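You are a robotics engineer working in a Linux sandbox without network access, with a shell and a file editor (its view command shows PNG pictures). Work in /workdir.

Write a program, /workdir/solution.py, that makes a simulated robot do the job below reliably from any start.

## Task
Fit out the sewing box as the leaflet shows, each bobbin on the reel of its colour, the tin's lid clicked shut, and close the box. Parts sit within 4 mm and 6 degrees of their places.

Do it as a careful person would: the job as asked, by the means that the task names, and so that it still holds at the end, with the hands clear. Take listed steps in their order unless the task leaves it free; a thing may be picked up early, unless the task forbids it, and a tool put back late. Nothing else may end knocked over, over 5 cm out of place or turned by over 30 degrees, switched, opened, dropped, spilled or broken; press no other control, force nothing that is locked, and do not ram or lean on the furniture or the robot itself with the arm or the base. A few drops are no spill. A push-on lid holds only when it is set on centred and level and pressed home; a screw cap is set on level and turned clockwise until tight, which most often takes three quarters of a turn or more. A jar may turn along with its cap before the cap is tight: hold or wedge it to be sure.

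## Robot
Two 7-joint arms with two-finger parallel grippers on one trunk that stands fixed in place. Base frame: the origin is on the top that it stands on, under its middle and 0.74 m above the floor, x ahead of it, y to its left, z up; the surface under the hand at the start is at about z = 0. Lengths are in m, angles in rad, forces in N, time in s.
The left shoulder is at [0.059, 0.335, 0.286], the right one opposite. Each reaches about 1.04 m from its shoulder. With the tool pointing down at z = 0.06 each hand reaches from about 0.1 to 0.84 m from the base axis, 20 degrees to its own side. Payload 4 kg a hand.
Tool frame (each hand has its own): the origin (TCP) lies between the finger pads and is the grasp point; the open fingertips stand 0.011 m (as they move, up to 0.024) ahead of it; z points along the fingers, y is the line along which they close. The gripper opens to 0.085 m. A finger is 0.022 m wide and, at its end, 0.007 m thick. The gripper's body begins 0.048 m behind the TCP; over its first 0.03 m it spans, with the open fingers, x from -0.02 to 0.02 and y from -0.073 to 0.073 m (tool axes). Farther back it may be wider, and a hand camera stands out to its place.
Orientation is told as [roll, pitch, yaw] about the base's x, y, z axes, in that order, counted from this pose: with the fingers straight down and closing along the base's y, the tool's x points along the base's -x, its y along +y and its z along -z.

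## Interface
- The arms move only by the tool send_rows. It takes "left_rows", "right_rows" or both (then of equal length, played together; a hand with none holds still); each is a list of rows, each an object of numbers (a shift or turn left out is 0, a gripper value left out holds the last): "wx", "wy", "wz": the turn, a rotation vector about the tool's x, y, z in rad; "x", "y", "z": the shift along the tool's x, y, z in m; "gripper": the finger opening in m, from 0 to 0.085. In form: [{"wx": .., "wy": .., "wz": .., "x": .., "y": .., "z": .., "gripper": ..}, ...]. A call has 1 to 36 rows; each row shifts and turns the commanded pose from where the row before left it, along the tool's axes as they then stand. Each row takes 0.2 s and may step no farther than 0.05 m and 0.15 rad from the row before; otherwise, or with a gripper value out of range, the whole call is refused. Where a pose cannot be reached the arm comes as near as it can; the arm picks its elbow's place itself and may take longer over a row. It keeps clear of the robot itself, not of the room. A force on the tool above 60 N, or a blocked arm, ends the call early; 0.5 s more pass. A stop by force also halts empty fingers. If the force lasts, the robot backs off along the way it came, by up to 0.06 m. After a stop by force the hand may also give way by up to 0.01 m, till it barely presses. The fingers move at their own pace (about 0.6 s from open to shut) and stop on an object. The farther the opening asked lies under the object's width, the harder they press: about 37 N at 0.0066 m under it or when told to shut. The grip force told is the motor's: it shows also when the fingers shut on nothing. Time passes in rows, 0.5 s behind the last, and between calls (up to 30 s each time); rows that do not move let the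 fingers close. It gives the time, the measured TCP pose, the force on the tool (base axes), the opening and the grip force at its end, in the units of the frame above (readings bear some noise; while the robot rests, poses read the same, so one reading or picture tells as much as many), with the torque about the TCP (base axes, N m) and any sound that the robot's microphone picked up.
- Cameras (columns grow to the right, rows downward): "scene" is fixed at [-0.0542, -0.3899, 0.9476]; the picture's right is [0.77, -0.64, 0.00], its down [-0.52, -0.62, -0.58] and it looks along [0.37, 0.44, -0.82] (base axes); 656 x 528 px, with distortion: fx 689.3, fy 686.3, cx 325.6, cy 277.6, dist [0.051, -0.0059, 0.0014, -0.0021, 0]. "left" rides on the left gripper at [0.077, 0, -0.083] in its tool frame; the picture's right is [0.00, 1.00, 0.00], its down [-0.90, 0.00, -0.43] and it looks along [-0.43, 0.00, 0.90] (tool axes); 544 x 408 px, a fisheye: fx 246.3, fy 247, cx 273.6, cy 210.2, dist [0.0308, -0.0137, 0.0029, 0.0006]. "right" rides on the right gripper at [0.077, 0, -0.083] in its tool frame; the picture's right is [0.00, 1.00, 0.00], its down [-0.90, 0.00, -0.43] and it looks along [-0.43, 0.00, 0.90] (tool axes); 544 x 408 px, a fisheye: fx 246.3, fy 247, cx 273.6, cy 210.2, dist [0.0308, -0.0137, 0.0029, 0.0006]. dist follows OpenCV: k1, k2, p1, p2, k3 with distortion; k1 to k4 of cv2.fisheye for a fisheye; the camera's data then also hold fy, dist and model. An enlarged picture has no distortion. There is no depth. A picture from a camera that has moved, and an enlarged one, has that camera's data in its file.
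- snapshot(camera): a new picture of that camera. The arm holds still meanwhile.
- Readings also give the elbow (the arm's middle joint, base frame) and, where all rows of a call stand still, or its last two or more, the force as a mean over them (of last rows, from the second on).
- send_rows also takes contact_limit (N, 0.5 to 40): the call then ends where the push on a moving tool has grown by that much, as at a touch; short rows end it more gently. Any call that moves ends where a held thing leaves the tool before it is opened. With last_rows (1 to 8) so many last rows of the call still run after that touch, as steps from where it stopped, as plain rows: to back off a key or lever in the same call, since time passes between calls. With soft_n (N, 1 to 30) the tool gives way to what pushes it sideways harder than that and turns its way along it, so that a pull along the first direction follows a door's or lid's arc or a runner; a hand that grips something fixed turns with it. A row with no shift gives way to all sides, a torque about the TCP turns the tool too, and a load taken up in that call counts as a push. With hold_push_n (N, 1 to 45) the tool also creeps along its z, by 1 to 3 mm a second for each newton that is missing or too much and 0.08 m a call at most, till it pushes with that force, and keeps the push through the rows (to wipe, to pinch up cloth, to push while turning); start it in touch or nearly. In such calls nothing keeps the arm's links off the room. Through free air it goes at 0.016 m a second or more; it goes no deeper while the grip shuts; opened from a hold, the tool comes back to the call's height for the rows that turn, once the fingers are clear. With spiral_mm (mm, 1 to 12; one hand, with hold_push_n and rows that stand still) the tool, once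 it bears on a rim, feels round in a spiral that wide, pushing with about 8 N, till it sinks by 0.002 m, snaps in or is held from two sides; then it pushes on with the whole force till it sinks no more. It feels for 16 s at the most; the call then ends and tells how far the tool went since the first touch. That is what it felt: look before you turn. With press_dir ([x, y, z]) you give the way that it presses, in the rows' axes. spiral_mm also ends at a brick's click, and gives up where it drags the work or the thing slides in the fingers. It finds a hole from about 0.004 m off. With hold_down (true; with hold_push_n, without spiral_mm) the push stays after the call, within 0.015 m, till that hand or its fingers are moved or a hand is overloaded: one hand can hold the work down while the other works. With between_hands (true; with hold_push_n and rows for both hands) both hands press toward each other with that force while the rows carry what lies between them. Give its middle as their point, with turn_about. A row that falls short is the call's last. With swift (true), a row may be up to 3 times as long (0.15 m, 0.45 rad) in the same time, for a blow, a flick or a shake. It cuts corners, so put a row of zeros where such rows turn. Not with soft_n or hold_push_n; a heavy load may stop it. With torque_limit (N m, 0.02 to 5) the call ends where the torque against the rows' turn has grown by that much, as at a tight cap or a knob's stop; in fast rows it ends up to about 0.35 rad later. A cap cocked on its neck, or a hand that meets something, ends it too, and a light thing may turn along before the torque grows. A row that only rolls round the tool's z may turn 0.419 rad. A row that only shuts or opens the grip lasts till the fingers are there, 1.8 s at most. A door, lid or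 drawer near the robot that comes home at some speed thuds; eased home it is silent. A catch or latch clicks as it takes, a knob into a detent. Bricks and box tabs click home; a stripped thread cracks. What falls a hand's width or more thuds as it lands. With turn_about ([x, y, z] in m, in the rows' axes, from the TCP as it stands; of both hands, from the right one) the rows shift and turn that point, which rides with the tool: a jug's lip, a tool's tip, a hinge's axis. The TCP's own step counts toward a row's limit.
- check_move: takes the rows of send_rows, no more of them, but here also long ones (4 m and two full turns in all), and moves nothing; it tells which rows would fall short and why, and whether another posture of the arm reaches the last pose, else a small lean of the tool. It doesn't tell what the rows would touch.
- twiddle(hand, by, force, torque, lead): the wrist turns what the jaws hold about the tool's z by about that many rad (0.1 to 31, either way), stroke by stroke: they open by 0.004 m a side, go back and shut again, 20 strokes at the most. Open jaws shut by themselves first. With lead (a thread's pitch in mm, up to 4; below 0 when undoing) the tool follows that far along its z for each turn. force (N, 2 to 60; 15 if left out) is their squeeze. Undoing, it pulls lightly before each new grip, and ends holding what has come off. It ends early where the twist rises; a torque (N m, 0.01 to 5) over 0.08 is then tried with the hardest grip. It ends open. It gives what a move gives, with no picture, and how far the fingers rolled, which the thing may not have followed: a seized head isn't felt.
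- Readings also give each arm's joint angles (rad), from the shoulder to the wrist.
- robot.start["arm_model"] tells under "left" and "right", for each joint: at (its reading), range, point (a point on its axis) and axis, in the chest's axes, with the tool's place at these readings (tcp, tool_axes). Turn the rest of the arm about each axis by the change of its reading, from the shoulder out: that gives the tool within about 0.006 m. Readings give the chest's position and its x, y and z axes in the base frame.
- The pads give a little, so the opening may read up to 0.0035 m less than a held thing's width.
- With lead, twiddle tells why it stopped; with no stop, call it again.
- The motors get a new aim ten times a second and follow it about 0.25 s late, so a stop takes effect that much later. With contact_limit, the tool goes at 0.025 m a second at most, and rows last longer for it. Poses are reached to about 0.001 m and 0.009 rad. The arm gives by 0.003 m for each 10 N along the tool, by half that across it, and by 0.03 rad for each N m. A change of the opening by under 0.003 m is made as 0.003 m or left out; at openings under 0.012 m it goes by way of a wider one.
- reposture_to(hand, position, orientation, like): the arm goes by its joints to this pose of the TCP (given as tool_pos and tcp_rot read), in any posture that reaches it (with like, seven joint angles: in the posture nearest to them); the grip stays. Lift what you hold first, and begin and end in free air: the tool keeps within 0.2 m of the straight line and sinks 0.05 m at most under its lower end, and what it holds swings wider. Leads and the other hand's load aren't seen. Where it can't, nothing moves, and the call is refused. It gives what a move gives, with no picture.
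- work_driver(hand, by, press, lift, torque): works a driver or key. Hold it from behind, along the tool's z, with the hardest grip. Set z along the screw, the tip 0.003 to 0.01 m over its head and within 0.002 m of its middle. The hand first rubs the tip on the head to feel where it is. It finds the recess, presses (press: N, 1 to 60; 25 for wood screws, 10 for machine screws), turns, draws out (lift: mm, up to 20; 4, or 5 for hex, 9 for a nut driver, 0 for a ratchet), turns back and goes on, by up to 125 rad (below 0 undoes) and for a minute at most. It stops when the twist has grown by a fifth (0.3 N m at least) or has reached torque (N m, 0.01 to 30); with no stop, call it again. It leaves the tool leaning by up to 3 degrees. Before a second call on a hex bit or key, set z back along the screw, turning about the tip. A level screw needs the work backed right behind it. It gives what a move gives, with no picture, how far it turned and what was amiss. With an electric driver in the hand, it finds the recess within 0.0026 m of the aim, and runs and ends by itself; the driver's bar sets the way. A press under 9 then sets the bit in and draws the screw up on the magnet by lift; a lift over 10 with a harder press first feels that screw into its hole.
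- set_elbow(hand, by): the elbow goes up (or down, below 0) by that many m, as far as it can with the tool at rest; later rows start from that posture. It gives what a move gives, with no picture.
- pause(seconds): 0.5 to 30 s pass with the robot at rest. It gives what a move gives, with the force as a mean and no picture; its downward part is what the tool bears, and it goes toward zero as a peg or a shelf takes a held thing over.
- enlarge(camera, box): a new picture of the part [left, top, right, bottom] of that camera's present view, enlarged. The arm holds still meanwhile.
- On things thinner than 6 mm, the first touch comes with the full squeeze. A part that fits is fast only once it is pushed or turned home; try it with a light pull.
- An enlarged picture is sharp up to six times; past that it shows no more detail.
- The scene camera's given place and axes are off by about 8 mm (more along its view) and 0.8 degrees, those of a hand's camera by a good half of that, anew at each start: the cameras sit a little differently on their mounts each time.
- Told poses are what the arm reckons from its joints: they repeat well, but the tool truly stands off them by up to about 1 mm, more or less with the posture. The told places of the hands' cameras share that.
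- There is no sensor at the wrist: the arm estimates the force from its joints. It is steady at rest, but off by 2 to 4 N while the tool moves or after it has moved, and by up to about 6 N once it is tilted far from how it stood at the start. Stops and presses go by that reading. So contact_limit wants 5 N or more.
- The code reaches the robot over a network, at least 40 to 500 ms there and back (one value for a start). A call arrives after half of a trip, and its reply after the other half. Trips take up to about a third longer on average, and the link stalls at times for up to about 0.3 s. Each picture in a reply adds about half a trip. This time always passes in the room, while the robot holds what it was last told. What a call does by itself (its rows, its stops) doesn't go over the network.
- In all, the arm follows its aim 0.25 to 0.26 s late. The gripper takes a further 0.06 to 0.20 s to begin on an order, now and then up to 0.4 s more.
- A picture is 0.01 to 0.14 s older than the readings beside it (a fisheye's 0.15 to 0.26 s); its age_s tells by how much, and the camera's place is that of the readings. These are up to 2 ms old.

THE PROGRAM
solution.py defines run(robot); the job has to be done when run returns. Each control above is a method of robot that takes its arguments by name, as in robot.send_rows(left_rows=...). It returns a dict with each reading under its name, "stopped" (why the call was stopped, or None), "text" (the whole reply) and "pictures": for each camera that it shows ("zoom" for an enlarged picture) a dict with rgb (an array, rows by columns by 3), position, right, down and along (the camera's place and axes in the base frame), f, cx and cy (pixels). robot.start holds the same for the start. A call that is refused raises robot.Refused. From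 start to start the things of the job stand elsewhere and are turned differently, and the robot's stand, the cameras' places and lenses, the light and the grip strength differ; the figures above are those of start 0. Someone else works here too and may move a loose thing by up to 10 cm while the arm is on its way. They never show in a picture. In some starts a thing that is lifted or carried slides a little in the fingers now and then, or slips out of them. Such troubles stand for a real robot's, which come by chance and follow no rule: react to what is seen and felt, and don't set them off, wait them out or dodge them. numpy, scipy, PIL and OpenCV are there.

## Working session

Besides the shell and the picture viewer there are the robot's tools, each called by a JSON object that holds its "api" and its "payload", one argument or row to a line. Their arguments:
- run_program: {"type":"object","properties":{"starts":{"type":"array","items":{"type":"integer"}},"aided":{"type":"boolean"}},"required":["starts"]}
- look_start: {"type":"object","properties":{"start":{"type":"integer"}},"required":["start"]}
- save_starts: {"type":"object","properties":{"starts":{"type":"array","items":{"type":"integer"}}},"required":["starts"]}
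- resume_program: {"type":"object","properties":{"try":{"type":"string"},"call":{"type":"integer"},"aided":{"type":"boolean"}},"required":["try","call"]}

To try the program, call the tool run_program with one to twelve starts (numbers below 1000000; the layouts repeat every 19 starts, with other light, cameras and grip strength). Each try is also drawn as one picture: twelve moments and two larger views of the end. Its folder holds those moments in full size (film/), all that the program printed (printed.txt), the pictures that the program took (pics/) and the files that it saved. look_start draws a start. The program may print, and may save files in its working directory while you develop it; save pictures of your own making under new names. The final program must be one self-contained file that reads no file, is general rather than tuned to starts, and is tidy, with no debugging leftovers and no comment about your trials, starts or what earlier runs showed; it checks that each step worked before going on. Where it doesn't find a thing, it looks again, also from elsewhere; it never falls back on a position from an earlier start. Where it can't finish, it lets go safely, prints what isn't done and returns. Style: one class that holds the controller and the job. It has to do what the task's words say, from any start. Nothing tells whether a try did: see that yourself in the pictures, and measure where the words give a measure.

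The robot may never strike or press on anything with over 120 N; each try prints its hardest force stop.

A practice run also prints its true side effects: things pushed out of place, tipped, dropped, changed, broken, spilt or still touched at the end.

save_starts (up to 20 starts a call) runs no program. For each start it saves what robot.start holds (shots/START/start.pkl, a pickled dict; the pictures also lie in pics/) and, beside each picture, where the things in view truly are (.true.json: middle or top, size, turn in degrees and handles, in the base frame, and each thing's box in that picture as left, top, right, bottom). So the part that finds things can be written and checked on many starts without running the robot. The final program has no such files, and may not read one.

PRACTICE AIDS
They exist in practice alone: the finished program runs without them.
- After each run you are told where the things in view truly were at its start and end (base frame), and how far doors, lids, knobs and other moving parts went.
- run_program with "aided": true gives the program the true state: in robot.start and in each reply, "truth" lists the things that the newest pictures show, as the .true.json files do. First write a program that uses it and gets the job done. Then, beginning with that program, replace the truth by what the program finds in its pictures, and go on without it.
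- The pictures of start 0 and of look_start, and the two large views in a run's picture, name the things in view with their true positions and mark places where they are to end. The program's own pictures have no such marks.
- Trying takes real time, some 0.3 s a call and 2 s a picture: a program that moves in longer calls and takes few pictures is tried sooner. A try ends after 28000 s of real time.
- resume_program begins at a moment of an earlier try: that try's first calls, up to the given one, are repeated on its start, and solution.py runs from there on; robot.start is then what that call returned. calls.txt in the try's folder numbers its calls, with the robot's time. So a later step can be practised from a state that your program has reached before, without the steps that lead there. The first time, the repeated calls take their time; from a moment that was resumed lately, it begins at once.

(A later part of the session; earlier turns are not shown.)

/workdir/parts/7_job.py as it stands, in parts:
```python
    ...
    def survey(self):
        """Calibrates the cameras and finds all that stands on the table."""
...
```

```bash
cd /workdir && for r in 031_start4 031_start7; do echo == $r; cat runs/$r/printed.txt | cut -c1-200 | head -30; grep -E "guess|examined|votes|TROUBLE|survey[0-9]" runs/$r/log.txt | cut -c1-160 | sed -n 1,70p; done
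```

```text
== 031_start4
At 242 s: the left short divider has slipped out of the fingers
At 586 s: the blue reel isn't between the fingers
At 828 s: the yellow bobbin was dropped on purpose
At 1589 s: the yellow bobbin is not to be seen
At 2244 s: the yellow bobbin is not to be seen
Not in place: yellow bobbin, green bobbin, blue bobbin, purple bobbin, needle case, thimble, pincushion, button tin, tin lid, box lid
  survey0 26 views
  survey1 3 views
  votes 51 [43.6]
  examined thimble 0.24 0.51 [] 0.43 207 False [242.  18.  11.] 0.04
  votes 49 [33.5]
  examined thimble 0.1 0.28 [] 0.23 246 False [241.  19.   9.] 1.93
  votes 49 [37.8]
  examined thimble 0.09 0.29 [] 0.24 255 False [241.  17.  10.] 1.92
  votes 49 [34.7]
  examined thimble 0.08 0.25 [] 0.21 281 False [243.  19.   9.] 1.92
  examined thimble 0.07 0.24 [] 0.19 231 False [241.  15.  13.] 1.26
  TROUBLE the left short divider has slipped out of the fingers 
  survey2 8 views
  guess left short divider 0.36 [388. 405.  24.] 0.09
  survey3 3 views
  examined left short divider 0.27 0.65 [] 0.54 481 False [388. 406.  27.] 0.0
  examined left short divider 0.2 0.57 [] 0.47 497 False [388. 406.  27.] 3.14
  examined left short divider 0.2 0.59 [] 0.49 486 False [388. 406.  27.] 3.14
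  examined left short divider 0.19 0.5 [] 0.42 438 False [391. 406.  27.] 0.15
  examined left short divider 0.06 0.28 [] 0.22 452 False [388. 406.  38.] 2.14
  TROUBLE the blue reel isn't between the fingers 
  survey4 8 views
  guess blue reel 0.43 [133. -70.  23.] 0.0
  survey5 3 views
  votes 52 [ 0.4  0.3  0.3 37.5  3.2]
  examined blue reel 0.36 0.66 [] 0.5 523 False [134. -71.  23.] 0.0
  votes 51 [ 0.4  0.3  0.3 37.   3. ]
  examined blue reel 0.31 0.6 [] 0.45 478 False [134. -71.  23.] 3.14
  votes 35 [0.4 0.5 0.3 8.  0.9]
  examined blue reel 0.09 0.23 [] 0.15 458 False [122. -76.  25.] 0.69
  examined blue reel 0.08 0.23 [] 0.16 452 False [137. -69.  23.] 1.98
  examined blue reel 0.06 0.29 [] 0.19 477 False [145. -63.  25.] 0.64
  TROUBLE the yellow bobbin was dropped on purpose 
  survey6 8 views
  guess yellow bobbin 0.1 [344. 207.  25.] 1.63
  survey7 3 views
  examined yellow bobbin 0.06 0.54 [] 0.3 209 False [343. 207.  26.] 1.72
  examined yellow bobbin 0.06 0.58 [] 0.34 238 False [342. 206.  24.] 1.51
  examined yellow bobbin 0.05 0.52 [] 0.26 229 False [356. 205.  47.] 1.11
  examined yellow bobbin 0.05 0.52 [] 0.25 193 False [356. 206.  49.] 2.04
  examined yellow bobbin 0.03 0.53 [] 0.25 191 False [358. 200.  43.] 2.03
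  guess yellow bobbin 0.1 [332. 188.  62.] 0.12
  survey8 3 views
  examined yellow bobbin 0.04 0.44 [] 0.21 264 False [333. 188.  61.] 0.04
  examined yellow bobbin 0.04 0.38 [] 0.16 254 False [328. 179.  64.] 0.41
  examined yellow bobbin 0.03 0.35 [] 0.14 263 True [335. 184.  63.] 0.72
  examined yellow bobbin 0.03 0.4 [] 0.18 202 True [335. 183.  66.] 2.14
  examined yellow bobbin 0.03 0.37 [] 0.14 174 False [330. 180.  61.] 1.96
  guess yellow bobbin 0.07 [245. 145.  47.] 1.57
  survey9 3 views
  examined yellow bobbin 0.05 0.44 [] 0.22 197 False [260. 154.  53.] 1.27
  examined yellow bobbin 0.04 0.4 [] 0.21 175 False [260. 154.  53.] 1.86
  examined yellow bobbin 0.04 0.4 [] 0.2 265 False [240. 155.  54.] 1.2
  examined yellow bobbin 0.03 0.37 [] 0.18 176 False [224. 156.  60.] 1.87
  examined yellow bobbin 0.03 0.39 [] 0.18 175 False [249. 153.  11.] 1.79
  guess yellow bobbin 0.09 [265. 185.  21.] 0.04
  survey10 3 views
  examined yellow bobbin 0.06 0.37 [] 0.17 263 False [265. 185.  23.] 0.11
  examined yellow bobbin 0.04 0.28 [] 0.14 240 False [262. 183.  25.] 1.84
  examined yellow bobbin 0.04 0.36 [] 0.16 191 False [265. 185.  22.] 3.13
  examined yellow bobbin 0.04 0.32 [] 0.16 231 False [268. 184.  21.] 1.01
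  examined yellow bobbin 0.03 0.36 [] 0.18 235 False [266. 181.  22.] 1.08
  survey11 26 views
  guess yellow bobbin 0.13 [ 177. -221.    7.] 0.13
  survey12 3 views
  examined yellow bobbin 0.11 0.61 [] 0.31 260 True [ 177. -221.    5.] 0.03
  examined yellow bobbin 0.09 0.6 [] 0.31 196 True [ 177. -221.    6.] 3.12
  examined yellow bobbin 0.04 0.31 [] 0.15 266 False [ 179. -223.   11.] 1.14
  examined yellow bobbin 0.04 0.31 [] 0.15 184 True [ 174. -219.   11.] 1.98
  examined yellow bobbin 0.04 0.28 [] 0.17 236 False [ 179. -219.   12.] 1.08
== 031_start7
At 748 s: the blue bobbin was dropped on purpose
At 1337 s: the blue bobbin isn't where it was
At 2272 s: the blue bobbin is not to be seen
At 3119 s: the right hand has no clear way
At 3914 s: the right hand has no clear way
Not in place: blue bobbin, purple bobbin, needle case, thimble, pincushion, button tin, tin lid, box lid
  survey0 26 views
  survey1 3 views
  votes 44 [ 0.4  0.2  0.2 21.6  3.4]
  examined blue bobbin 0.37 0.62 [] 0.53 261 False [146. -10.   5.] 0.03
  votes 41 [ 0.3  0.1  0.2 17.7  2.3]
  examined blue bobbin 0.28 0.63 [] 0.55 195 False [146. -10.   6.] 3.11
  votes 48 [ 1.7  1.8  1.6 10.   3.4]
  examined blue bobbin 0.09 0.29 [] 0.22 265 False [149.  -8.  11.] 1.13
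  examined blue bobbin 0.08 0.3 [] 0.23 266 False [143.  -8.  10.] 1.15
  examined blue bobbin 0.08 0.3 [] 0.22 217 False [149.  -6.  11.] 1.82
  survey2 3 views
  votes 46 [34.8]
  examined needle case 0.35 0.43 [] 0.36 294 False [411.   8.  29.] 0.0
  votes 46 [30.9]
  examined needle case 0.13 0.35 [] 0.29 329 False [411.   8.  29.] 3.13
  examined needle case 0.08 0.3 [] 0.22 289 False [403.  20.  35.] 0.75
  examined needle case 0.08 0.27 [] 0.2 298 False [426.   7.  36.] 0.87
  examined needle case 0.05 0.22 [] 0.17 325 False [404.  20.  31.] 2.14
  TROUBLE the blue bobbin was dropped on purpose 
  survey3 8 views
  guess blue bobbin 0.21 [362. 205.  66.] 0.14
  survey4 3 views
  examined blue bobbin 0.19 0.62 [] 0.38 264 True [363. 206.  66.] 0.02
  examined blue bobbin 0.14 0.65 [] 0.39 188 True [363. 206.  66.] 3.14
  examined blue bobbin 0.05 0.38 [] 0.19 237 True [363. 207.  67.] 1.07
  examined blue bobbin 0.04 0.4 [] 0.2 191 False [358. 207.  72.] 2.08
  examined blue bobbin 0.04 0.33 [] 0.19 263 False [369. 219.  83.] 0.16
  guess blue bobbin 0.2 [460. 191.   6.] 0.0
  survey5 3 views
  examined blue bobbin 0.16 0.68 [] 0.42 258 True [460. 191.   6.] 0.04
  examined blue bobbin 0.12 0.67 [] 0.4 191 True [460. 191.   6.] 3.12
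  examined blue bobbin 0.04 0.26 [] 0.14 182 True [456. 191.  11.] 1.98
  examined blue bobbin 0.04 0.25 [] 0.14 186 True [461. 188.  11.] 1.93
  examined blue bobbin 0.03 0.29 [] 0.15 266 True [462. 188.  11.] 1.09
  guess blue bobbin 0.14 [358. 251.  66.] 0.19
  survey6 3 views
  examined blue bobbin 0.15 0.6 [] 0.36 264 True [357. 250.  66.] 0.03
  examined blue bobbin 0.11 0.59 [] 0.31 189 True [357. 250.  66.] 3.12
  examined blue bobbin 0.06 0.32 [] 0.16 263 False [347. 229.  92.] 0.07
  examined blue bobbin 0.05 0.4 [] 0.22 261 False [360. 250.  72.] 1.03
  examined blue bobbin 0.05 0.4 [] 0.19 213 False [359. 250.  74.] 1.96
  guess blue bobbin 0.12 [343. 137.  28.] 1.65
  survey7 3 views
  examined blue bobbin 0.06 0.59 [] 0.37 241 False [345. 138.  27.] 1.63
  examined blue bobbin 0.06 0.49 [] 0.3 213 False [345. 129.  16.] 1.78
  examined blue bobbin 0.05 0.41 [] 0.27 245 False [346. 141.  30.] 1.07
  examined blue bobbin 0.04 0.58 [] 0.37 239 False [345. 129.  16.] 1.37
  examined blue bobbin 0.04 0.42 [] 0.24 204 False [344. 148.  37.] 1.24
  survey8 26 views
  guess blue bobbin 0.12 [ 124. -480.   11.] 0.9
  survey9 3 views
  examined blue bobbin 0.05 0.32 [] 0.23 194 False [ 117. -483.   11.] 2.06
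  examined blue bobbin 0.05 0.32 [] 0.21 270 False [ 128. -472.   14.] 1.23
  examined blue bobbin 0.05 0.35 [] 0.22 269 False [ 140. -484.   15.] 1.01
  examined blue bobbin 0.04 0.34 [] 0.22 240 False [ 136. -482.   10.] 0.55
  examined blue bobbin 0.04 0.39 [] 0.27 187 False [ 119. -467.   10.] 1.94
  guess blue bobbin 0.11 [ 141. -463.   10.] 2.54
  survey10 3 views
  examined blue bobbin 0.05 0.31 [] 0.21 221 False [ 163. -444.   12.] 1.95
  examined blue bobbin 0.04 0.33 [] 0.22 199 False [ 156. -439.   10.] 1.99
  examined blue bobbin 0.04 0.33 [] 0.21 212 False [ 142. -464.   13.] 2.03
  examined blue bobbin 0.03 0.28 [] 0.19 259 False [ 118. -436.    8.] 0.08
  examined blue bobbin 0.03 0.29 [] 0.18 233 False [ 139. -462.   13.] 1.11
  guess blue bobbin 0.1 [ 113. -439.    7.] 0.09
  survey11 3 views
  votes 51 [ 2.9  1.4  2.8 18.6 10.2]
  examined blue bobbin 0.08 0.41 [] 0.3 247 False [ 112. -440.   11.] 1.12
  examined blue bobbin 0.08 0.33 [] 0.23 257 False [ 120. -437.   12.] 1.13
  examined blue bobbin 0.07 0.28 [] 0.21 194 False [ 114. -442.   18.] 2.02
  examined blue bobbin 0.06 0.38 [] 0.28 211 False [  92. -455.    6.] 1.96
```

```bash
cd /workdir && cat > dev/t80.py <<'E'
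import glob,re
for f in sorted(glob.glob('runs/0[23]*/log.txt')):
    run=f.split('/')[1]
    if int(run[:3])<24: continue
    cur=None;best={}
    for l in open(f):
        m=re.match(r'\s+survey(\d+)',l)
        if m: cur=int(m[1])
        m=re.match(r'\s+examined (.*?) ([\d.]+) ([\d.]+) \[.*?\] ([\d.]+) (\d+) (True|False) (\[.*\]) ([\d.]+)',l)
        if m and m[6]=='False':
            r=(float(m[4]),m[1],float(m[2]),float(m[3]),m[7],m[8],m[5])
            best[cur]=max(best.get(cur,r),r)
    for k,r in best.items():
        if r[0]>0.25 and (r[2]<0.15 or r[0]<0.33): print(run,k,r[1],'score',r[2],'supp',r[3],'merit',r[0],r[4],r[5],r[6])
E
python3 dev/t80.py
```

```text
024_start41 5 needle case score 0.13 supp 0.47 merit 0.31 [266. 189.  29.] 1.58 305
024_start44 91 thimble score 0.09 supp 0.32 merit 0.26 [381. 269.  13.] 1.31 220
024_start44 122 thimble score 0.09 supp 0.32 merit 0.26 [380. 278.  14.] 1.31 220
027_start48 10 thimble score 0.15 supp 0.31 merit 0.26 [393. 239.  14.] 0.11 204
027_start48 20 thimble score 0.05 supp 0.35 merit 0.28 [368. 126.  11.] 1.95 272
027_start48 44 thimble score 0.06 supp 0.34 merit 0.27 [369. 215.  13.] 1.32 223
027_start48 61 thimble score 0.07 supp 0.33 merit 0.26 [370. 223.  12.] 1.32 220
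028_start47 3 thimble score 0.22 supp 0.33 merit 0.29 [490. 230.  10.] 0.04 206
028_start67 6 green bobbin score 0.07 supp 0.5 merit 0.32 [273. 184.  11.] 1.89 174
029_start48 1 thimble score 0.07 supp 0.48 merit 0.26 [202. 211.  17.] 1.54 260
029_start48 18 thimble score 0.05 supp 0.47 merit 0.27 [204. 216.  21.] 2.2 277
029_start48 35 thimble score 0.08 supp 0.54 merit 0.28 [202. 211.  17.] 1.61 262
030_start48 1 thimble score 0.14 supp 0.59 merit 0.44 [202. 210.  18.] 1.65 259
031_start12 9 blue reel score 0.07 supp 0.56 merit 0.36 [319. 163.  30.] 1.57 521
031_start2 4 purple bobbin score 0.13 supp 0.6 merit 0.47 [300.  88.  22.] 3.12 191
031_start4 7 yellow bobbin score 0.06 supp 0.58 merit 0.34 [342. 206.  24.] 1.51 238
031_start4 24 yellow bobbin score 0.06 supp 0.49 merit 0.29 [342. 206.  24.] 1.77 210
031_start4 27 yellow bobbin score 0.05 supp 0.6 merit 0.31 [303. 197.  19.] 1.39 235
031_start5 7 needle case score 0.13 supp 0.57 merit 0.41 [266. 160.  34.] 0.84 296
031_start7 7 blue bobbin score 0.06 supp 0.59 merit 0.37 [345. 138.  27.] 1.63 241
031_start7 9 blue bobbin score 0.04 supp 0.39 merit 0.27 [ 119. -467.   10.] 1.94 187
031_start7 11 blue bobbin score 0.08 supp 0.41 merit 0.3 [ 112. -440.   11.] 1.12 247
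031_start7 25 blue bobbin score 0.05 supp 0.55 merit 0.35 [345. 129.  16.] 1.39 239
031_start7 30 blue bobbin score 0.04 supp 0.39 merit 0.27 [ 140. -474.   15.] 2.01 212
031_start7 32 blue bobbin score 0.05 supp 0.38 merit 0.26 [ 163. -446.   14.] 1.99 194
031_start7 36 blue bobbin score 0.06 supp 0.51 merit 0.32 [345. 129.  15.] 1.75 211
031_start7 41 blue bobbin score 0.07 supp 0.38 merit 0.27 [ 123. -495.   13.] 1.86 181
031_start7 45 blue bobbin score 0.04 supp 0.35 merit 0.26 [ 125. -479.   13.] 1.21 239
031_start7 48 blue bobbin score 0.07 supp 0.38 merit 0.27 [  88. -483.   10.] 1.08 226
031_start7 50 blue bobbin score 0.03 supp 0.53 merit 0.32 [345. 137.  27.] 1.58 239
031_start7 53 blue bobbin score 0.06 supp 0.38 merit 0.26 [ 152. -437.   11.] 1.19 266
```

```bash
cd /workdir && cat runs/028_start67/printed.txt | cut -c1-200; grep -E "guess|examined|votes|TROUBLE|survey[0-9]|===" runs/028_start67/log.txt | cut -c1-140 | grep -A32 "survey5" | head -60; python3 dev/sl.py | tail -40
```

```text
At 763 s: the green bobbin has slipped out of the fingers
The job is done.
  survey5 3 views
  examined green bobbin 0.13 0.62 [0.14 0.02 0.09 0.15 0.19] 0.33 259 True [ 126. -159.    7.] 0.02
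  examined green bobbin 0.1 0.66 [0.16 0.04 0.1  0.17 0.2 ] 0.37 197 True [ 126. -159.    7.] 3.12
  examined green bobbin 0.04 0.27 [0.19 0.14 0.11 0.14 0.16] 0.16 254 False [ 135. -159.    6.] 0.31
  examined green bobbin 0.04 0.24 [0.18 0.14 0.12 0.15 0.15] 0.14 193 False [ 135. -159.    7.] 2.91
  examined green bobbin 0.03 0.22 [0.19 0.12 0.12 0.17 0.19] 0.13 190 False [ 126. -154.   14.] 2.22
  guess green bobbin 0.08 [276. 207.  11.] 1.52
  survey6 3 views
  examined green bobbin 0.08 0.4 [0.01 0.07 0.2  0.01 0.01] 0.27 178 False [274. 192.  13.] 1.89
  examined green bobbin 0.08 0.26 [0.01 0.07 0.21 0.01 0.01] 0.18 207 False [274. 202.  13.] 1.92
  examined green bobbin 0.08 0.46 [0.01 0.05 0.15 0.01 0.01] 0.29 245 False [274. 191.  13.] 1.23
  examined green bobbin 0.08 0.43 [0.01 0.06 0.17 0.01 0.01] 0.28 260 False [274. 202.  14.] 1.23
  examined green bobbin 0.07 0.5 [0.01 0.06 0.16 0.01 0.01] 0.32 174 False [273. 184.  11.] 1.89
  survey7 26 views
  guess green bobbin 0.23 [506.  88.  11.] 1.35
  survey8 3 views
  examined green bobbin 0.17 0.53 [0.24 0.25 0.42 0.33 0.3 ] 0.43 209 False [506.  89.  11.] 1.5
  examined green bobbin 0.16 0.54 [0.2  0.19 0.37 0.28 0.25] 0.42 238 False [506.  89.  11.] 1.58
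  examined green bobbin 0.09 0.33 [0.16 0.19 0.24 0.22 0.2 ] 0.23 252 False [506.  91.   8.] 0.24
  examined green bobbin 0.06 0.3 [0.19 0.27 0.31 0.22 0.2 ] 0.22 194 False [505.  94.  12.] 2.16
  examined green bobbin 0.06 0.33 [0.07 0.11 0.1  0.09 0.07] 0.19 207 False [504.  98.  11.] 1.62
=== green bobbin t=1073.8 real=1123
  survey9 8 views
  guess green bobbin 0.42 [305.  -6.   6.] 0.0
  survey10 3 views
  examined green bobbin 0.34 0.67 [0.21 0.14 0.53 0.47 0.4 ] 0.57 259 False [305.  -6.   7.] 0.01
  examined green bobbin 0.25 0.72 [0.22 0.14 0.55 0.49 0.42] 0.63 194 False [305.  -6.   7.] 3.14
  examined green bobbin 0.08 0.26 [0.15 0.12 0.29 0.28 0.23] 0.19 269 False [309.  -5.  12.] 1.15
  examined green bobbin 0.07 0.25 [0.14 0.11 0.32 0.29 0.25] 0.19 264 False [306.  -3.  11.] 0.98
  examined green bobbin 0.07 0.29 [0.15 0.12 0.3  0.28 0.24] 0.21 190 False [303.  -9.  10.] 2.11
=== blue bobbin t=1167.8 real=1206
=== purple bobbin t=1197.7 real=1237
=== needle case t=1240.6 real=1274
013_start1   long divider        dt  1.7 z 111     [999 999] []
013_start1   green bobbin        dt  4.1 z 122     [ -72. -247.] []
017_start1   thimble             dt  2.4 z 125     [191. 149.] 32 [395. 389.   9.] 1.54
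017_start13  long divider        dt  1.6 z 108     [999 999] .72 [494. 463.  26.] 0.0
017_start13  peg rail            dt  2.1 z 149     [  24. -290.] .73 [367. -96.  35.] 0.0
017_start13  purple reel         dt  4.0 z 149     [ -81. -233.] [ 225. -122.   23.] 0.01
017_start3   purple reel         dt  2.6 z 136     [-230. -351.] .2 [335. 139.  39.] 0.01
017_start6   blue reel           dt  3.9 z 148     [ 137. -209.] 46 [464. -28.  13.] 1.57
020_start1   long divider        dt  1.7 z 109     [999 999] 455. 473.  26.] 0.0
020_start15  peg rail            dt  2.0 z 138     [   8. -280.] 291. -55.  34.] 0.0
020_start15  blue reel           dt  3.8 z 147     [ 104. -322.]  384. -177.   23.] 0.01
020_start3   purple bobbin       dt  5.0 z 126     [  -6. -235.] 281. -43.   6.] 0.01
021_start26  button tin          dt  0.0 z 135     [-150. -299.]  207. -119.   16.] 0.01
024_start37  right short divider dt  1.6 z 105     [106. 251.] 373. 454.  27.] 0.0
024_start37  box lid             dt  2.1 z 192     [-110.  352.] 154. 559.  50.] 0.01
024_start41  needle case         dt  8.2 z  76 IN  [-19.   1.] 266. 189.  29.] 1.58
026_start28  tin lid             dt  4.6 z 116     [  85. -255.] 391. -97.   7.] 0.0
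026_start32  right short divider dt  1.6 z 101     [221. 239.] 460. 461.  26.] 0.0
026_start32  green bobbin        dt  1.8 z  88     [-181. -108.] 127.  41.   6.] 0.01
026_start56  purple bobbin       dt  1.6 z  89     [-196. -128.] 74. 68.  5.] 0.04
027_start36  left short divider  dt  1.8 z 109     [122. 250.] 443. 338.  26.] 0.0
027_start36  peg rail            dt  2.2 z 132     [  50. -284.]  353. -196.   35.] 0.0
027_start36  pincushion          dt  4.2 z 140 IN  [58. 58.] 455. 120.  17.] 0.09
027_start43  green bobbin        dt  1.9 z  75     [203. -95.] 489.  88.   6.] 0.02
027_start43  needle case         dt  1.8 z  99     [ -22. -206.] 266. -23.  30.] 0.0
027_start48  left short divider  dt  2.3 z 140     [-279.  233.] 463. 436.  27.] 0.0
027_start48  thimble             dt  8.3 z  66 IN  [-54.   0.] 367. 137.   8.] 1.93
028_start45  yellow bobbin       dt  5.1 z 122 IN  [-76. -95.] 224.  28.   6.] 0.02
028_start46  long divider        dt  5.9 z 149     [999 999] 333. 133.  45.] 0.14
028_start51  needle case         dt  1.9 z 113     [ 193. -366.]  548. -136.   29.] 0.01
028_start67  green bobbin        dt  4.8 z 129     [ 96. -42.] 224. -28.   4.] 0.03
031_start12  green reel          dt  2.1 z 142     [ -94. -354.]  202. -189.   13.] 1.58
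031_start4   left short divider  dt  1.8 z 114     [103. 221.] 388. 406.  27.] 0.0
65 runs
```

```bash
cd /workdir && cat parts/0_head.py parts/1_shapes.py
```

```text
"""Fits out the sewing box as its leaflet shows and closes it.

The hand cameras are calibrated on the box, every part is found by fitting its
known outline to pictures, and each is carried to its place and checked there.
Tables are in millimetres; all else is in metres and radians.
"""
from copy import copy
from itertools import combinations, islice, product
from types import SimpleNamespace as Record

import cv2
import numpy as np
from numpy.linalg import inv, norm
from scipy import ndimage
from scipy.spatial import ConvexHull, cKDTree
from scipy.spatial.transform import Rotation

MM = 0.001
SIDE = {"left": 1, "right": -1}
OTHER = {"left": "right", "right": "left"}
DOWN = np.diag([-1.0, 1.0, -1.0, 1.0])
ROW = ("x", "y", "z", "wx", "wy", "wz")
UP = np.array([0, 0, 1.0, 0, 0, 0])
STILL = {"x": 0.0}
ROUGH = np.array([0.0008] * 3 + [0.006] * 3)  # how closely an arm meets its aim
SLIDING = (0.002, 0.002, 0, 0, 0, 0.02)  # how far a thing that stands on something may be off its known pose
STANDING = (0.002, 0.002, 0.001, 0, 0, 0.01)  # the same for the box, which also shows how high the hand truly is
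LOOSE = (0.002, 0.002, 0.002, 0.03, 0.03, 0.03)  # the same for a thing that may lean
UPRIGHT = 0.12  # a thing that leans less counts as standing
ROUNDS = 14  # how many steps a part may take to get to its place
HIGH = 0.35
HOVER = 0.08  # how far a hand stands back from a thing to look at it
LIFT = 0.09
SPARE, RELEASE = 0.012, 0.008  # how much wider than a thing the fingers open to take it and to leave it
TIGHT = 0.004  # the same to take it out of the box
PARK = {"left": (0.35, 0.52, HIGH, 0, 0, 1.2), "right": (0.30, -0.55, HIGH, 0, 0, -1.3)}
READY = {"left": (0.42, 0.28, 0.38, 0, 0, 0.8), "right": (0.42, -0.28, 0.38, 0, 0, -0.8)}
STATIONS = {  # x, y and yaw of the tool, from where the hand's camera overlooks the table
    "left": ((0.45, 0.50, 0.8), (0.33, 0.56, 2.2), (0.28, 0.25, 3.3), (0.42, 0.35, 1.57), (0.45, 0.22, 0.1),
             (0.25, 0.10, 0.0)),
    "right": ((0.48, -0.20, -0.1), (0.48, 0.10, 0.0), (0.40, 0.15, -1.57), (0.27, 0.08, -3.0), (0.25, -0.22, -3.3),
              (0.48, -0.10, -1.7), (0.25, -0.08, 0.0))}


def frame(x=0.0, y=0.0, z=0.0, roll=0.0, pitch=0.0, yaw=0.0):
    """The rigid motion with this shift and these turns about x, y and z."""
    motion = np.eye(4)
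    (cr, cp, cy), (sr, sp, sy) = np.cos([roll, pitch, yaw]), np.sin([roll, pitch, yaw])
    motion[:3] = [[cy * cp, cy * sp * sr - sy * cr, cy * sp * cr + sy * sr, x],
                  [sy * cp, sy * sp * sr + cy * cr, sy * sp * cr - cy * sr, y],
                  [-sp, cp * sr, cp * cr, z]]
    return motion


def moved(motion, points):
    return points @ motion[:3, :3].T + motion[:3, 3]


def heading(motion):
    return np.arctan2(motion[1, 0], motion[0, 0])


def tool_at(pose):
    """The tool's frame for a pose of a hand."""
    return frame(*pose) @ DOWN


def pose_of(tool, near):
    """The pose of a hand that has this tool frame, with the yaw that is nearest to near."""
    roll, pitch, yaw = Rotation.from_matrix((tool @ DOWN)[:3, :3]).as_euler("xyz")
    return np.array([*tool[:3, 3], roll, pitch, near + (yaw - near + np.pi) % (2 * np.pi) - np.pi])


def backed(pose, length):
    """The pose after drawing back along the fingers."""
    return pose - length * np.r_[tool_at(pose)[:3, 2], 0, 0, 0]


def steps(way, length, angle):
    """The poses of a way, filled in so that no step is longer or turns more than this."""
    poses = [np.array(way[0], float)]
    for goal in way[1:]:
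        change = goal - poses[-1]
        count = int(max(norm(change[:3]) / length, abs(change[3:]).sum() / angle)) + 1
        poses += list(np.linspace(poses[-1], goal, count + 1)[1:])
    return poses


def arm(hand, tool):
    """The wrist's bearing and distance from the shoulder, and its bend when the elbow is up."""
    x, y, z = tool[:3, 3] - 0.3095 * tool[:3, 2] - [0.06, SIDE[hand] * 0.33, 0.286]
    bearing, span = np.arctan2(y, x), norm([x, y, z])
    dip = np.arccos(np.clip((span ** 2 + 0.3143 ** 2 - 0.4208 ** 2) / (2 * 0.3143 * span), -1, 1)) - np.arcsin(z / span)
    return bearing, span, np.arccos(frame(pitch=dip, yaw=bearing)[:3, 0] @ tool[:3, 2])


def middle_yaw(hand, tool):
    """The yaw at which the arm's last joint stands in the middle of its range."""
    return arm(hand, tool)[0] + SIDE[hand] * np.pi


def strain(hand, pose):
    """How near a pose is to the arm's limits: 0 where it is easy, over 1 where it is out of reach."""
    bearing, span, bend = arm(hand, tool_at(pose))
    mast = np.array([-0.07, -SIDE[hand] * 0.33])
    along = np.array([np.cos(bearing), np.sin(bearing)])
    apart = norm(mast - along * np.clip(mast @ along, 0, span))
    return max(0, (0.32 - span) / 0.068, (span - 0.64) / 0.08, (bend - 1.7) / 0.3, (0.17 - apart) / 0.07,
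               (abs(pose[5] - bearing - SIDE[hand] * np.pi) - 2.2) / 0.8)


def line(start, end, step=5.0):
    """Points along a straight edge, each followed by its direction."""
    start, end = np.array(start, float), np.array(end, float)
    length = norm(end - start)
    count = max(2, round(length / step))
    along = (np.arange(count)[:, None] + 0.5) / count
    return np.hstack([(start + along * (end - start)) * MM, np.tile((end - start) / length, (count, 1))])


def loop(corners, step=5.0):
    return np.vstack([line(a, b, step) for a, b in zip(corners, corners[1:] + corners[:1])])


def rectangle(half_x, half_y, z, step=5.0):
    return loop([(-half_x, -half_y, z), (half_x, -half_y, z), (half_x, half_y, z), (-half_x, half_y, z)], step)


def circle(radius, z, x=0.0, y=0.0):
    turn = np.linspace(0, 2 * np.pi, int(16 + 1.5 * radius), endpoint=False)
    cos, sin = np.cos(turn), np.sin(turn)
    return np.stack([(x + radius * cos) * MM, (y + radius * sin) * MM, z * MM + 0 * turn, -sin, cos, 0 * turn], 1)


def block(x0, x1, y0, y1, z0, z1):
    """A solid: middle, half sizes, and a radius that rounds it to an upright cylinder."""
    return [(x0 + x1) / 2, (y0 + y1) / 2, (z0 + z1) / 2, abs(x1 - x0) / 2, abs(y1 - y0) / 2, abs(z1 - z0) / 2, 1e4]


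def drum(radius, z0, z1, x=0.0, y=0.0):
    return [x, y, (z0 + z1) / 2, radius, radius, (z1 - z0) / 2, radius]


def walls(half_x, half_y, thickness, z0, z1):
    """Four blocks around an open rectangle."""
    out_x, out_y = half_x + thickness, half_y + thickness
    return [solid for s in (-1, 1) for solid in (block(s * half_x, s * out_x, -out_y, out_y, z0, z1),
                                                 block(-out_x, out_x, s * half_y, s * out_y, z0, z1))]


def shape(solids, edges=(), flanks=(), dome=None):
    """The outlines of upright cones' flanks (x, y, r0, z0, r1, z1) and of a dome (r, z0, z1) depend on the eye."""
    solids = np.array(solids, float) * MM
    points = surface(solids)
    middle = (points.min(0) + points.max(0)) / 2
    return Record(solids=solids, surface=points, hull=points[ConvexHull(points).vertices], middle=middle,
                  radius=norm(points - middle, axis=1).max(), edges=np.vstack([np.zeros((0, 6)), *edges]),
                  flanks=flanks, dome=dome, aspects=None)


def turned(profile, rings, dome=None):
    """A round shape from its profile (radius, height) and the circles that show on it."""
    bands = [(a, b) for a, b in zip(profile, profile[1:]) if b[1] > a[1]]
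    return shape([drum(min(a[0], b[0]), a[1], b[1]) for a, b in bands], [circle(*ring) for ring in rings],
                 [(0, 0, *a, *b) for a, b in bands if not dome or a[1] < dome[1]], dome)


def meeting(solids, starts, ways):
    """After what share of its way each ray first meets a solid; infinite where it meets none."""
    start, way = starts[..., None, :] - solids[:, :3], ways[..., None, :] + 1e-9
    half = solids[:, 3:6] - [0.15 * MM, 0.15 * MM, 0.02 * MM]
    a, b = (-half - start) / way, (half - start) / way
    speed = (way[..., :2] ** 2).sum(-1)
    middle = -(start[..., :2] * way[..., :2]).sum(-1) / speed
    chord = middle ** 2 - ((start[..., :2] ** 2).sum(-1) - (solids[:, 6] - 0.15 * MM) ** 2) / speed
    chord = np.sqrt(np.maximum(chord, 0))
    enter = np.maximum(np.maximum(np.minimum(a, b).max(-1), middle - chord), 0)
    leave = np.minimum(np.maximum(a, b).min(-1), middle + chord)
    return np.where(leave > enter + 1e-4, enter, np.inf).min(-1)


def hidden(solids, points, eye):
    """Which points the solids hide from the eye."""
    return meeting(solids, points, eye - points) < 1


def distance(solids, points):
    """How far each point is from the nearest solid; below zero inside."""
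    offset = points[:, None] - solids[:, :3]
    beyond = np.abs(offset) - solids[:, 3:6]
    flat = np.maximum(norm(np.maximum(beyond[..., :2], 0), axis=2) + np.minimum(beyond[..., :2].max(2), 0),
                      norm(offset[..., :2], axis=2) - solids[:, 6])
    up = beyond[..., 2]
    return (np.hypot(np.maximum(flat, 0), np.maximum(up, 0)) + np.minimum(np.maximum(flat, up), 0)).min(1)


def outline(form, eye):
    """The shape's edges together with the outlines of its round faces as seen from the eye."""
    edges = [form.edges]
    for x, y, r0, z0, r1, z1 in form.flanks:
        ex, ey, ez = eye / MM - [x, y, 0]
        nearness = (r0 + (r1 - r0) / (z1 - z0) * (ez - z0)) / np.hypot(ex, ey)
        for side in (-1, 1) if abs(nearness) < 0.9 and z1 - z0 > 2 else ():
            turn = np.arctan2(ey, ex) + side * np.arccos(nearness)
            cos, sin = np.cos(turn), np.sin(turn)
            edges.append(line((x + r0 * cos, y + r0 * sin, z0), (x + r1 * cos, y + r1 * sin, z1), 3.0))
    if form.dome:
        radius, z0, z1 = form.dome
        scale = np.array([1, 1, (z1 - z0) / radius])
        sight = (eye - [0, 0, z0 * MM]) / scale
        ring = circle(radius, radius ** 2 * MM / norm(sight)).reshape(-1, 2, 3)
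        ring = (ring @ np.vstack([np.linalg.svd(sight[None])[2][1:], sight / norm(sight)]) * scale).reshape(-1, 6)
        edges.append(ring[ring[:, 2] > -0.1 * MM * radius] + z0 * MM * UP)
    return np.vstack(edges)


def surface(solids):
    """Points that cover the solids' tops and sides."""
    points = []
    for x, y, z, half_x, half_y, half_z, radius in solids:
        u, v = (a.ravel() for a in np.meshgrid(*(np.linspace(-h, h, int(h / 0.003) + 2) for h in (half_x, half_y))))
        scale = np.minimum(1, radius / (np.hypot(u, v) + 1e-9))
        rim = (abs(u) == half_x) | (abs(v) == half_y)
        for depth in np.linspace(0, 2 * half_z, int(half_z / 0.007) + 2):
            points.append(np.stack([x + u * scale, y + v * scale, z + half_z - depth + 0 * u], 1)[rim | (depth == 0)])
    return np.vstack(points)


def spiral(count):
    """Evenly spread shares from 0 to 1, each with a bearing as a complex number."""
    return (np.arange(count) + 0.5) / count, np.exp(2.39996j * np.arange(count))


def aspects(form):
    """How a shape looks from many directions: points on its edges and on its faces, and how large it shows."""
    if form.aspects is None:
        share, bearing = spiral(200)
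        flat = bearing * np.sqrt(1 - (2 * share - 1) ** 2)
        sights, edges, faces, areas = np.stack([flat.real, flat.imag, 2 * share - 1], 1), [], [], []
        share, bearing = spiral(1500)
        flat = form.radius * np.sqrt(share) * bearing
        for sight in sights:
            eye = form.middle + max(0.25, 3 * form.radius) * sight
            seen = outline(form, eye)
            seen = seen[~hidden(form.solids, seen[:, :3], eye)]
            edges.append(seen[np.linspace(0, len(seen) - 1, 48).astype(int)])
            ways = form.middle - eye + np.stack([flat.real, flat.imag], 1) @ np.linalg.svd(sight[None])[2][1:]
            reach = meeting(form.solids, eye, ways)
            hits = eye + ways[reach < np.inf] * reach[reach < np.inf, None]
            faces.append(hits[np.linspace(0, len(hits) - 1, 32).astype(int)])
            areas.append(len(hits))
        edges = np.float32(edges)
        form.aspects = Record(sights=np.float32(sights), points=np.hstack([edges[..., :3], np.float32(faces)]),
                              along=edges[..., 3:], areas=areas / np.mean(areas))
    return form.aspects


def coat_at(coats, heights):
    """Which of a thing's colours shows at each of these heights on it."""
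    return np.searchsorted(list(coats), heights / MM + 0.1).clip(1) - 1


def lean(pose):
    """The angle between a thing's axis and the vertical."""
    return np.arccos(np.clip(pose[2, 2], -1, 1))


def lowest(solids, place):
    """The height of the solids' lowest corner."""
    return (moved(place, solids[:, :3])[:, 2] - solids[:, 3:6] @ abs(place[2, :3])).min()


def grounded(form, pose):
    """The pose moved up or down till the shape touches the table."""
    return frame(z=-moved(pose, form.hull)[:, 2].min()) @ pose


def gripper(opening):
    """The solids of fingers, body, wrist and camera in the tool's frame; the camera comes last."""
    half, tip = opening / 2 / MM, fingertip(opening) / MM
    fingers = [solid for s in (-1, 1) for solid in (
        block(-11, 11, s * half, s * (half + 7.5), tip - 37.5, tip),
        block(-11, 11, s * half, s * (half + 15), tip - 37.5, tip - 24),
        block(-19, 19, s * 0.8 * half, s * (half + 30), -48, tip - 34),
        block(-19, 19, s * 20, s * max(half + 30, 56), -48, -30))]
    return MM * np.array(fingers + [block(-20, 20, -73, 73, -80, -48), drum(46, -360, -78),
                                    block(40, 80, -47, 47, -180, -130), block(40, 104, -16, 16, -122, -74)])


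def fingertip(opening):
    """How far the fingertips stand ahead of the tool's point."""
    return np.sqrt(0.0575 ** 2 - (opening / 2 - 0.005) ** 2) - 0.0332


PEGS = (90, 45, 0, -45, -90)
GUIDES = ([block(8 + s * 2.9, 8 + s * 8, t * 114.2, t * 120, 8, 32) for s in (-1, 1) for t in (-1, 1)]
          + [block(-80, -74.2, t * 40 + s * 2.9, t * 40 + s * 8, 8, 32) for s in (-1, 1) for t in (-1, 1)])
BOX = shape(
    [block(-88, 88, -128, 128, 0, 8.3), *walls(80, 120, 11, 1.7, 22), *walls(80, 120, 5.2, 8, 32),
     *walls(80, 120, 2.2, 8, 36), *GUIDES, drum(13.5, 8, 18, -20), drum(6, 8, 20, -56), drum(5, 20, 23, -56)],
    [rectangle(*size, 8) for size in ((91, 131, 1.7), (91, 131, 22), (85.2, 125.2, 22), (85.2, 125.2, 32),
                                      (82.2, 122.2, 36), (80, 120, 36), (80, 120, 8.3))]
    + [circle(13.5, 20, -20), circle(9.3, 18, -20), circle(3.4, 23, -56)],
    [(-20, 0, 13.5, 8.3, 13.5, 20), (-56, 0, 6, 8.3, 6, 19)])
LID = shape(
    [block(-91, 91, -131, 131, 0, 63), block(-78, 78, -119, 119, 63, 67), block(-8, 8, -50, 50, 87, 100.5)],
    [rectangle(91, 131, 0), rectangle(91, 131, 63), rectangle(78, 119, 67), rectangle(8, 50.5, 100.5, 3)]
    + [line((x, y, 0), (x, y, 63)) for x in (-91, 91) for y in (-131, 131)])
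LONG_DIVIDER = shape(
    [block(-2.5, 2.5, -119.5, 119.5, 0, 20), block(-2.5, 2.5, -37, 37, 0, 40),
     block(-2.5, 2.5, 43, 119.5, 0, 40), block(-2.5, 2.5, -119.5, -43, 0, 40)],
    [loop([(x, y, z) for y, z in ((-119.5, 0), (-119.5, 40), (-43, 40), (-43, 20), (-37, 20), (-37, 40), (37, 40),
                                  (37, 20), (43, 20), (43, 40), (119.5, 40), (119.5, 0))], 4) for x in (-2.5, 2.5)]
    + [line((-2, y, z), (2, y, z), 1) for y, z in product((-119.5, -43, -37, 37, 43, 119.5), (40,))])
SHORT_DIVIDER = shape(
    [block(-2.5, 2.5, -49, 49, 21, 40), block(-2.5, 2.5, -49, 35.3, 0, 40), block(-2.5, 2.5, 41.1, 49, 0, 40)],
    [loop([(x, y, z) for y, z in ((-49, 0), (-49, 40), (49, 40), (49, 0), (41.1, 0), (41.1, 21), (35.3, 21),
                                  (35.3, 0))], 3) for x in (-2.5, 2.5)]
    + [line((-2, y, z), (2, y, z), 1) for y, z in product((-49, 49), (0, 40))])
LONG_NOTCHES, SHORT_NOTCH = (
    shape(divider.solids / MM, [line((x, y, z), (x, y, z + 20), 1) for x, y in product((-2.5, 2.5), sides)])
    for divider, sides, z in ((LONG_DIVIDER, (-43, -37, 37, 43), 20), (SHORT_DIVIDER, (35.3, 41.1), 0)))
RACK = shape([block(-17, 17, -33, 33, -6, 16)])
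RAIL = shape(
    [block(-28, 28, -118.5, 118.5, 0, 6.4), *(drum(2.75, 6, 67.5, 0, y) for y in PEGS)],
    [rectangle(28, 118.5, 0), rectangle(28, 118.5, 6.4)],
    [(0, y, *flank) for y in PEGS for flank in ((2.75, 6.4, 2.75, 63.5), (2.75, 63.5, 1.5, 67.7))])
REEL = turned([(12.9, 0), (12.9, 3.1), (12.1, 3.1), (12.1, 40.7), (12.9, 40.7), (12.9, 43.8)],
              [(12.1, 3.1), (12.9, 40.7), *product((12.9, 10.7, 5.45), (0, 43.8))])
BOBBIN = turned([(10, 0), (10, 1.4), (9.4, 1.4), (9.4, 10.2), (10, 10.2), (10, 11.3)],
                [(10, 0.3), (9.4, 1.4), (10, 11.3), (3.15, 11.3), (3.15, 0)])
NEEDLE_CASE = turned([(8.9, 0), (8.9, 51.5), (6, 55.3), (2, 57.3)],
                     [(8.9, 0), (8.9, 37), (8.9, 41)], (8.9, 51.5, 57.5))
THIMBLE = turned([(9.6, 0), (9.6, 2), (8.9, 4), (7.9, 17.5), (5, 21.4)],
                 [(9.6, 0), (7.6, 0), (5.4, 21.4)], (8, 17.5, 22.5))
CUSHION = turned([(22.5, 0), (23.2, 17), (22.5, 20), (22.2, 25), (18, 32), (11, 35.5), (3, 37)],
                 [(22.5, 0), (22.5, 19.7)], (22.5, 25, 37.5))
TIN = turned([(23.5, 0), (23.5, 21), (21.5, 21), (21.5, 27)], [(23.5, 0), (23.5, 21), (21.5, 27), (20.3, 27)])
TIN_LID = turned([(25.1, 0), (25.1, 10.5), (23.2, 13.2)], [(25.1, 0), (22.5, 0), (23.2, 13.2), (19.1, 13.2)])
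SHEET = shape([block(0, 2, -210, 210, 0, 300)],
              [loop([(0, -210, 5), (0, 210, 5), (0, 210, 302), (0, -210, 302)], 10)])
TRUNK = shape([drum(52, 0, 55), block(-50, 50, -38, 38, 50, 85), block(-110, 75, -27, 27, 85, 104),
               block(-80, 15, -16, 16, 100, 900), drum(47, 0, 700, 60, 330), drum(47, 0, 700, 60, -330)])

# Colours against the bare table: log ratios of brightness, red to green and green to blue.
THREADS = {  # the thread, a reel's label, a bobbin's flange
    "red": ((-1.2, 0.9, -0.03), (-0.7, 0.76, 0.1), (0.05, 0.01, -0.09)),
    "yellow": ((-0.85, 0.18, 1.0), (-0.25, 0.15, 0.72), (0.05, -0.015, -0.015)),
    "green": ((-1.3, -0.49, 0.36), (-0.7, -0.33, 0.36), (0.05, -0.08, -0.065)),
    "blue": ((-1.3, -0.21, -0.5), (-0.55, -0.13, -0.45), (0.05, -0.06, -0.11)),
    "purple": ((-1.05, 0.31, -0.62), (-0.5, 0.27, -0.4), (0.05, -0.04, -0.125))}
TABLE, FELT, GINGHAM, STEEL = (-0.1, 0.005, 0.01), (-0.15, -0.1, 0.01), (-0.22, -0.05, -0.09), (-0.25, 0.04, 0.055)
OAK, WALNUT, BEECH = (-0.68, 0.27, 0.28), (-0.75, 0.26, 0.19), (-0.4, 0.16, 0.22)
MIRRORED_WOOD = (-0.55, 0.12, 0.21)  # how steel shows in the box
PINK, TEAL, CREAM = (-0.32, 0.63, -0.28), (-0.85, -0.52, -0.04), (0, 0.035, 0.09)
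```

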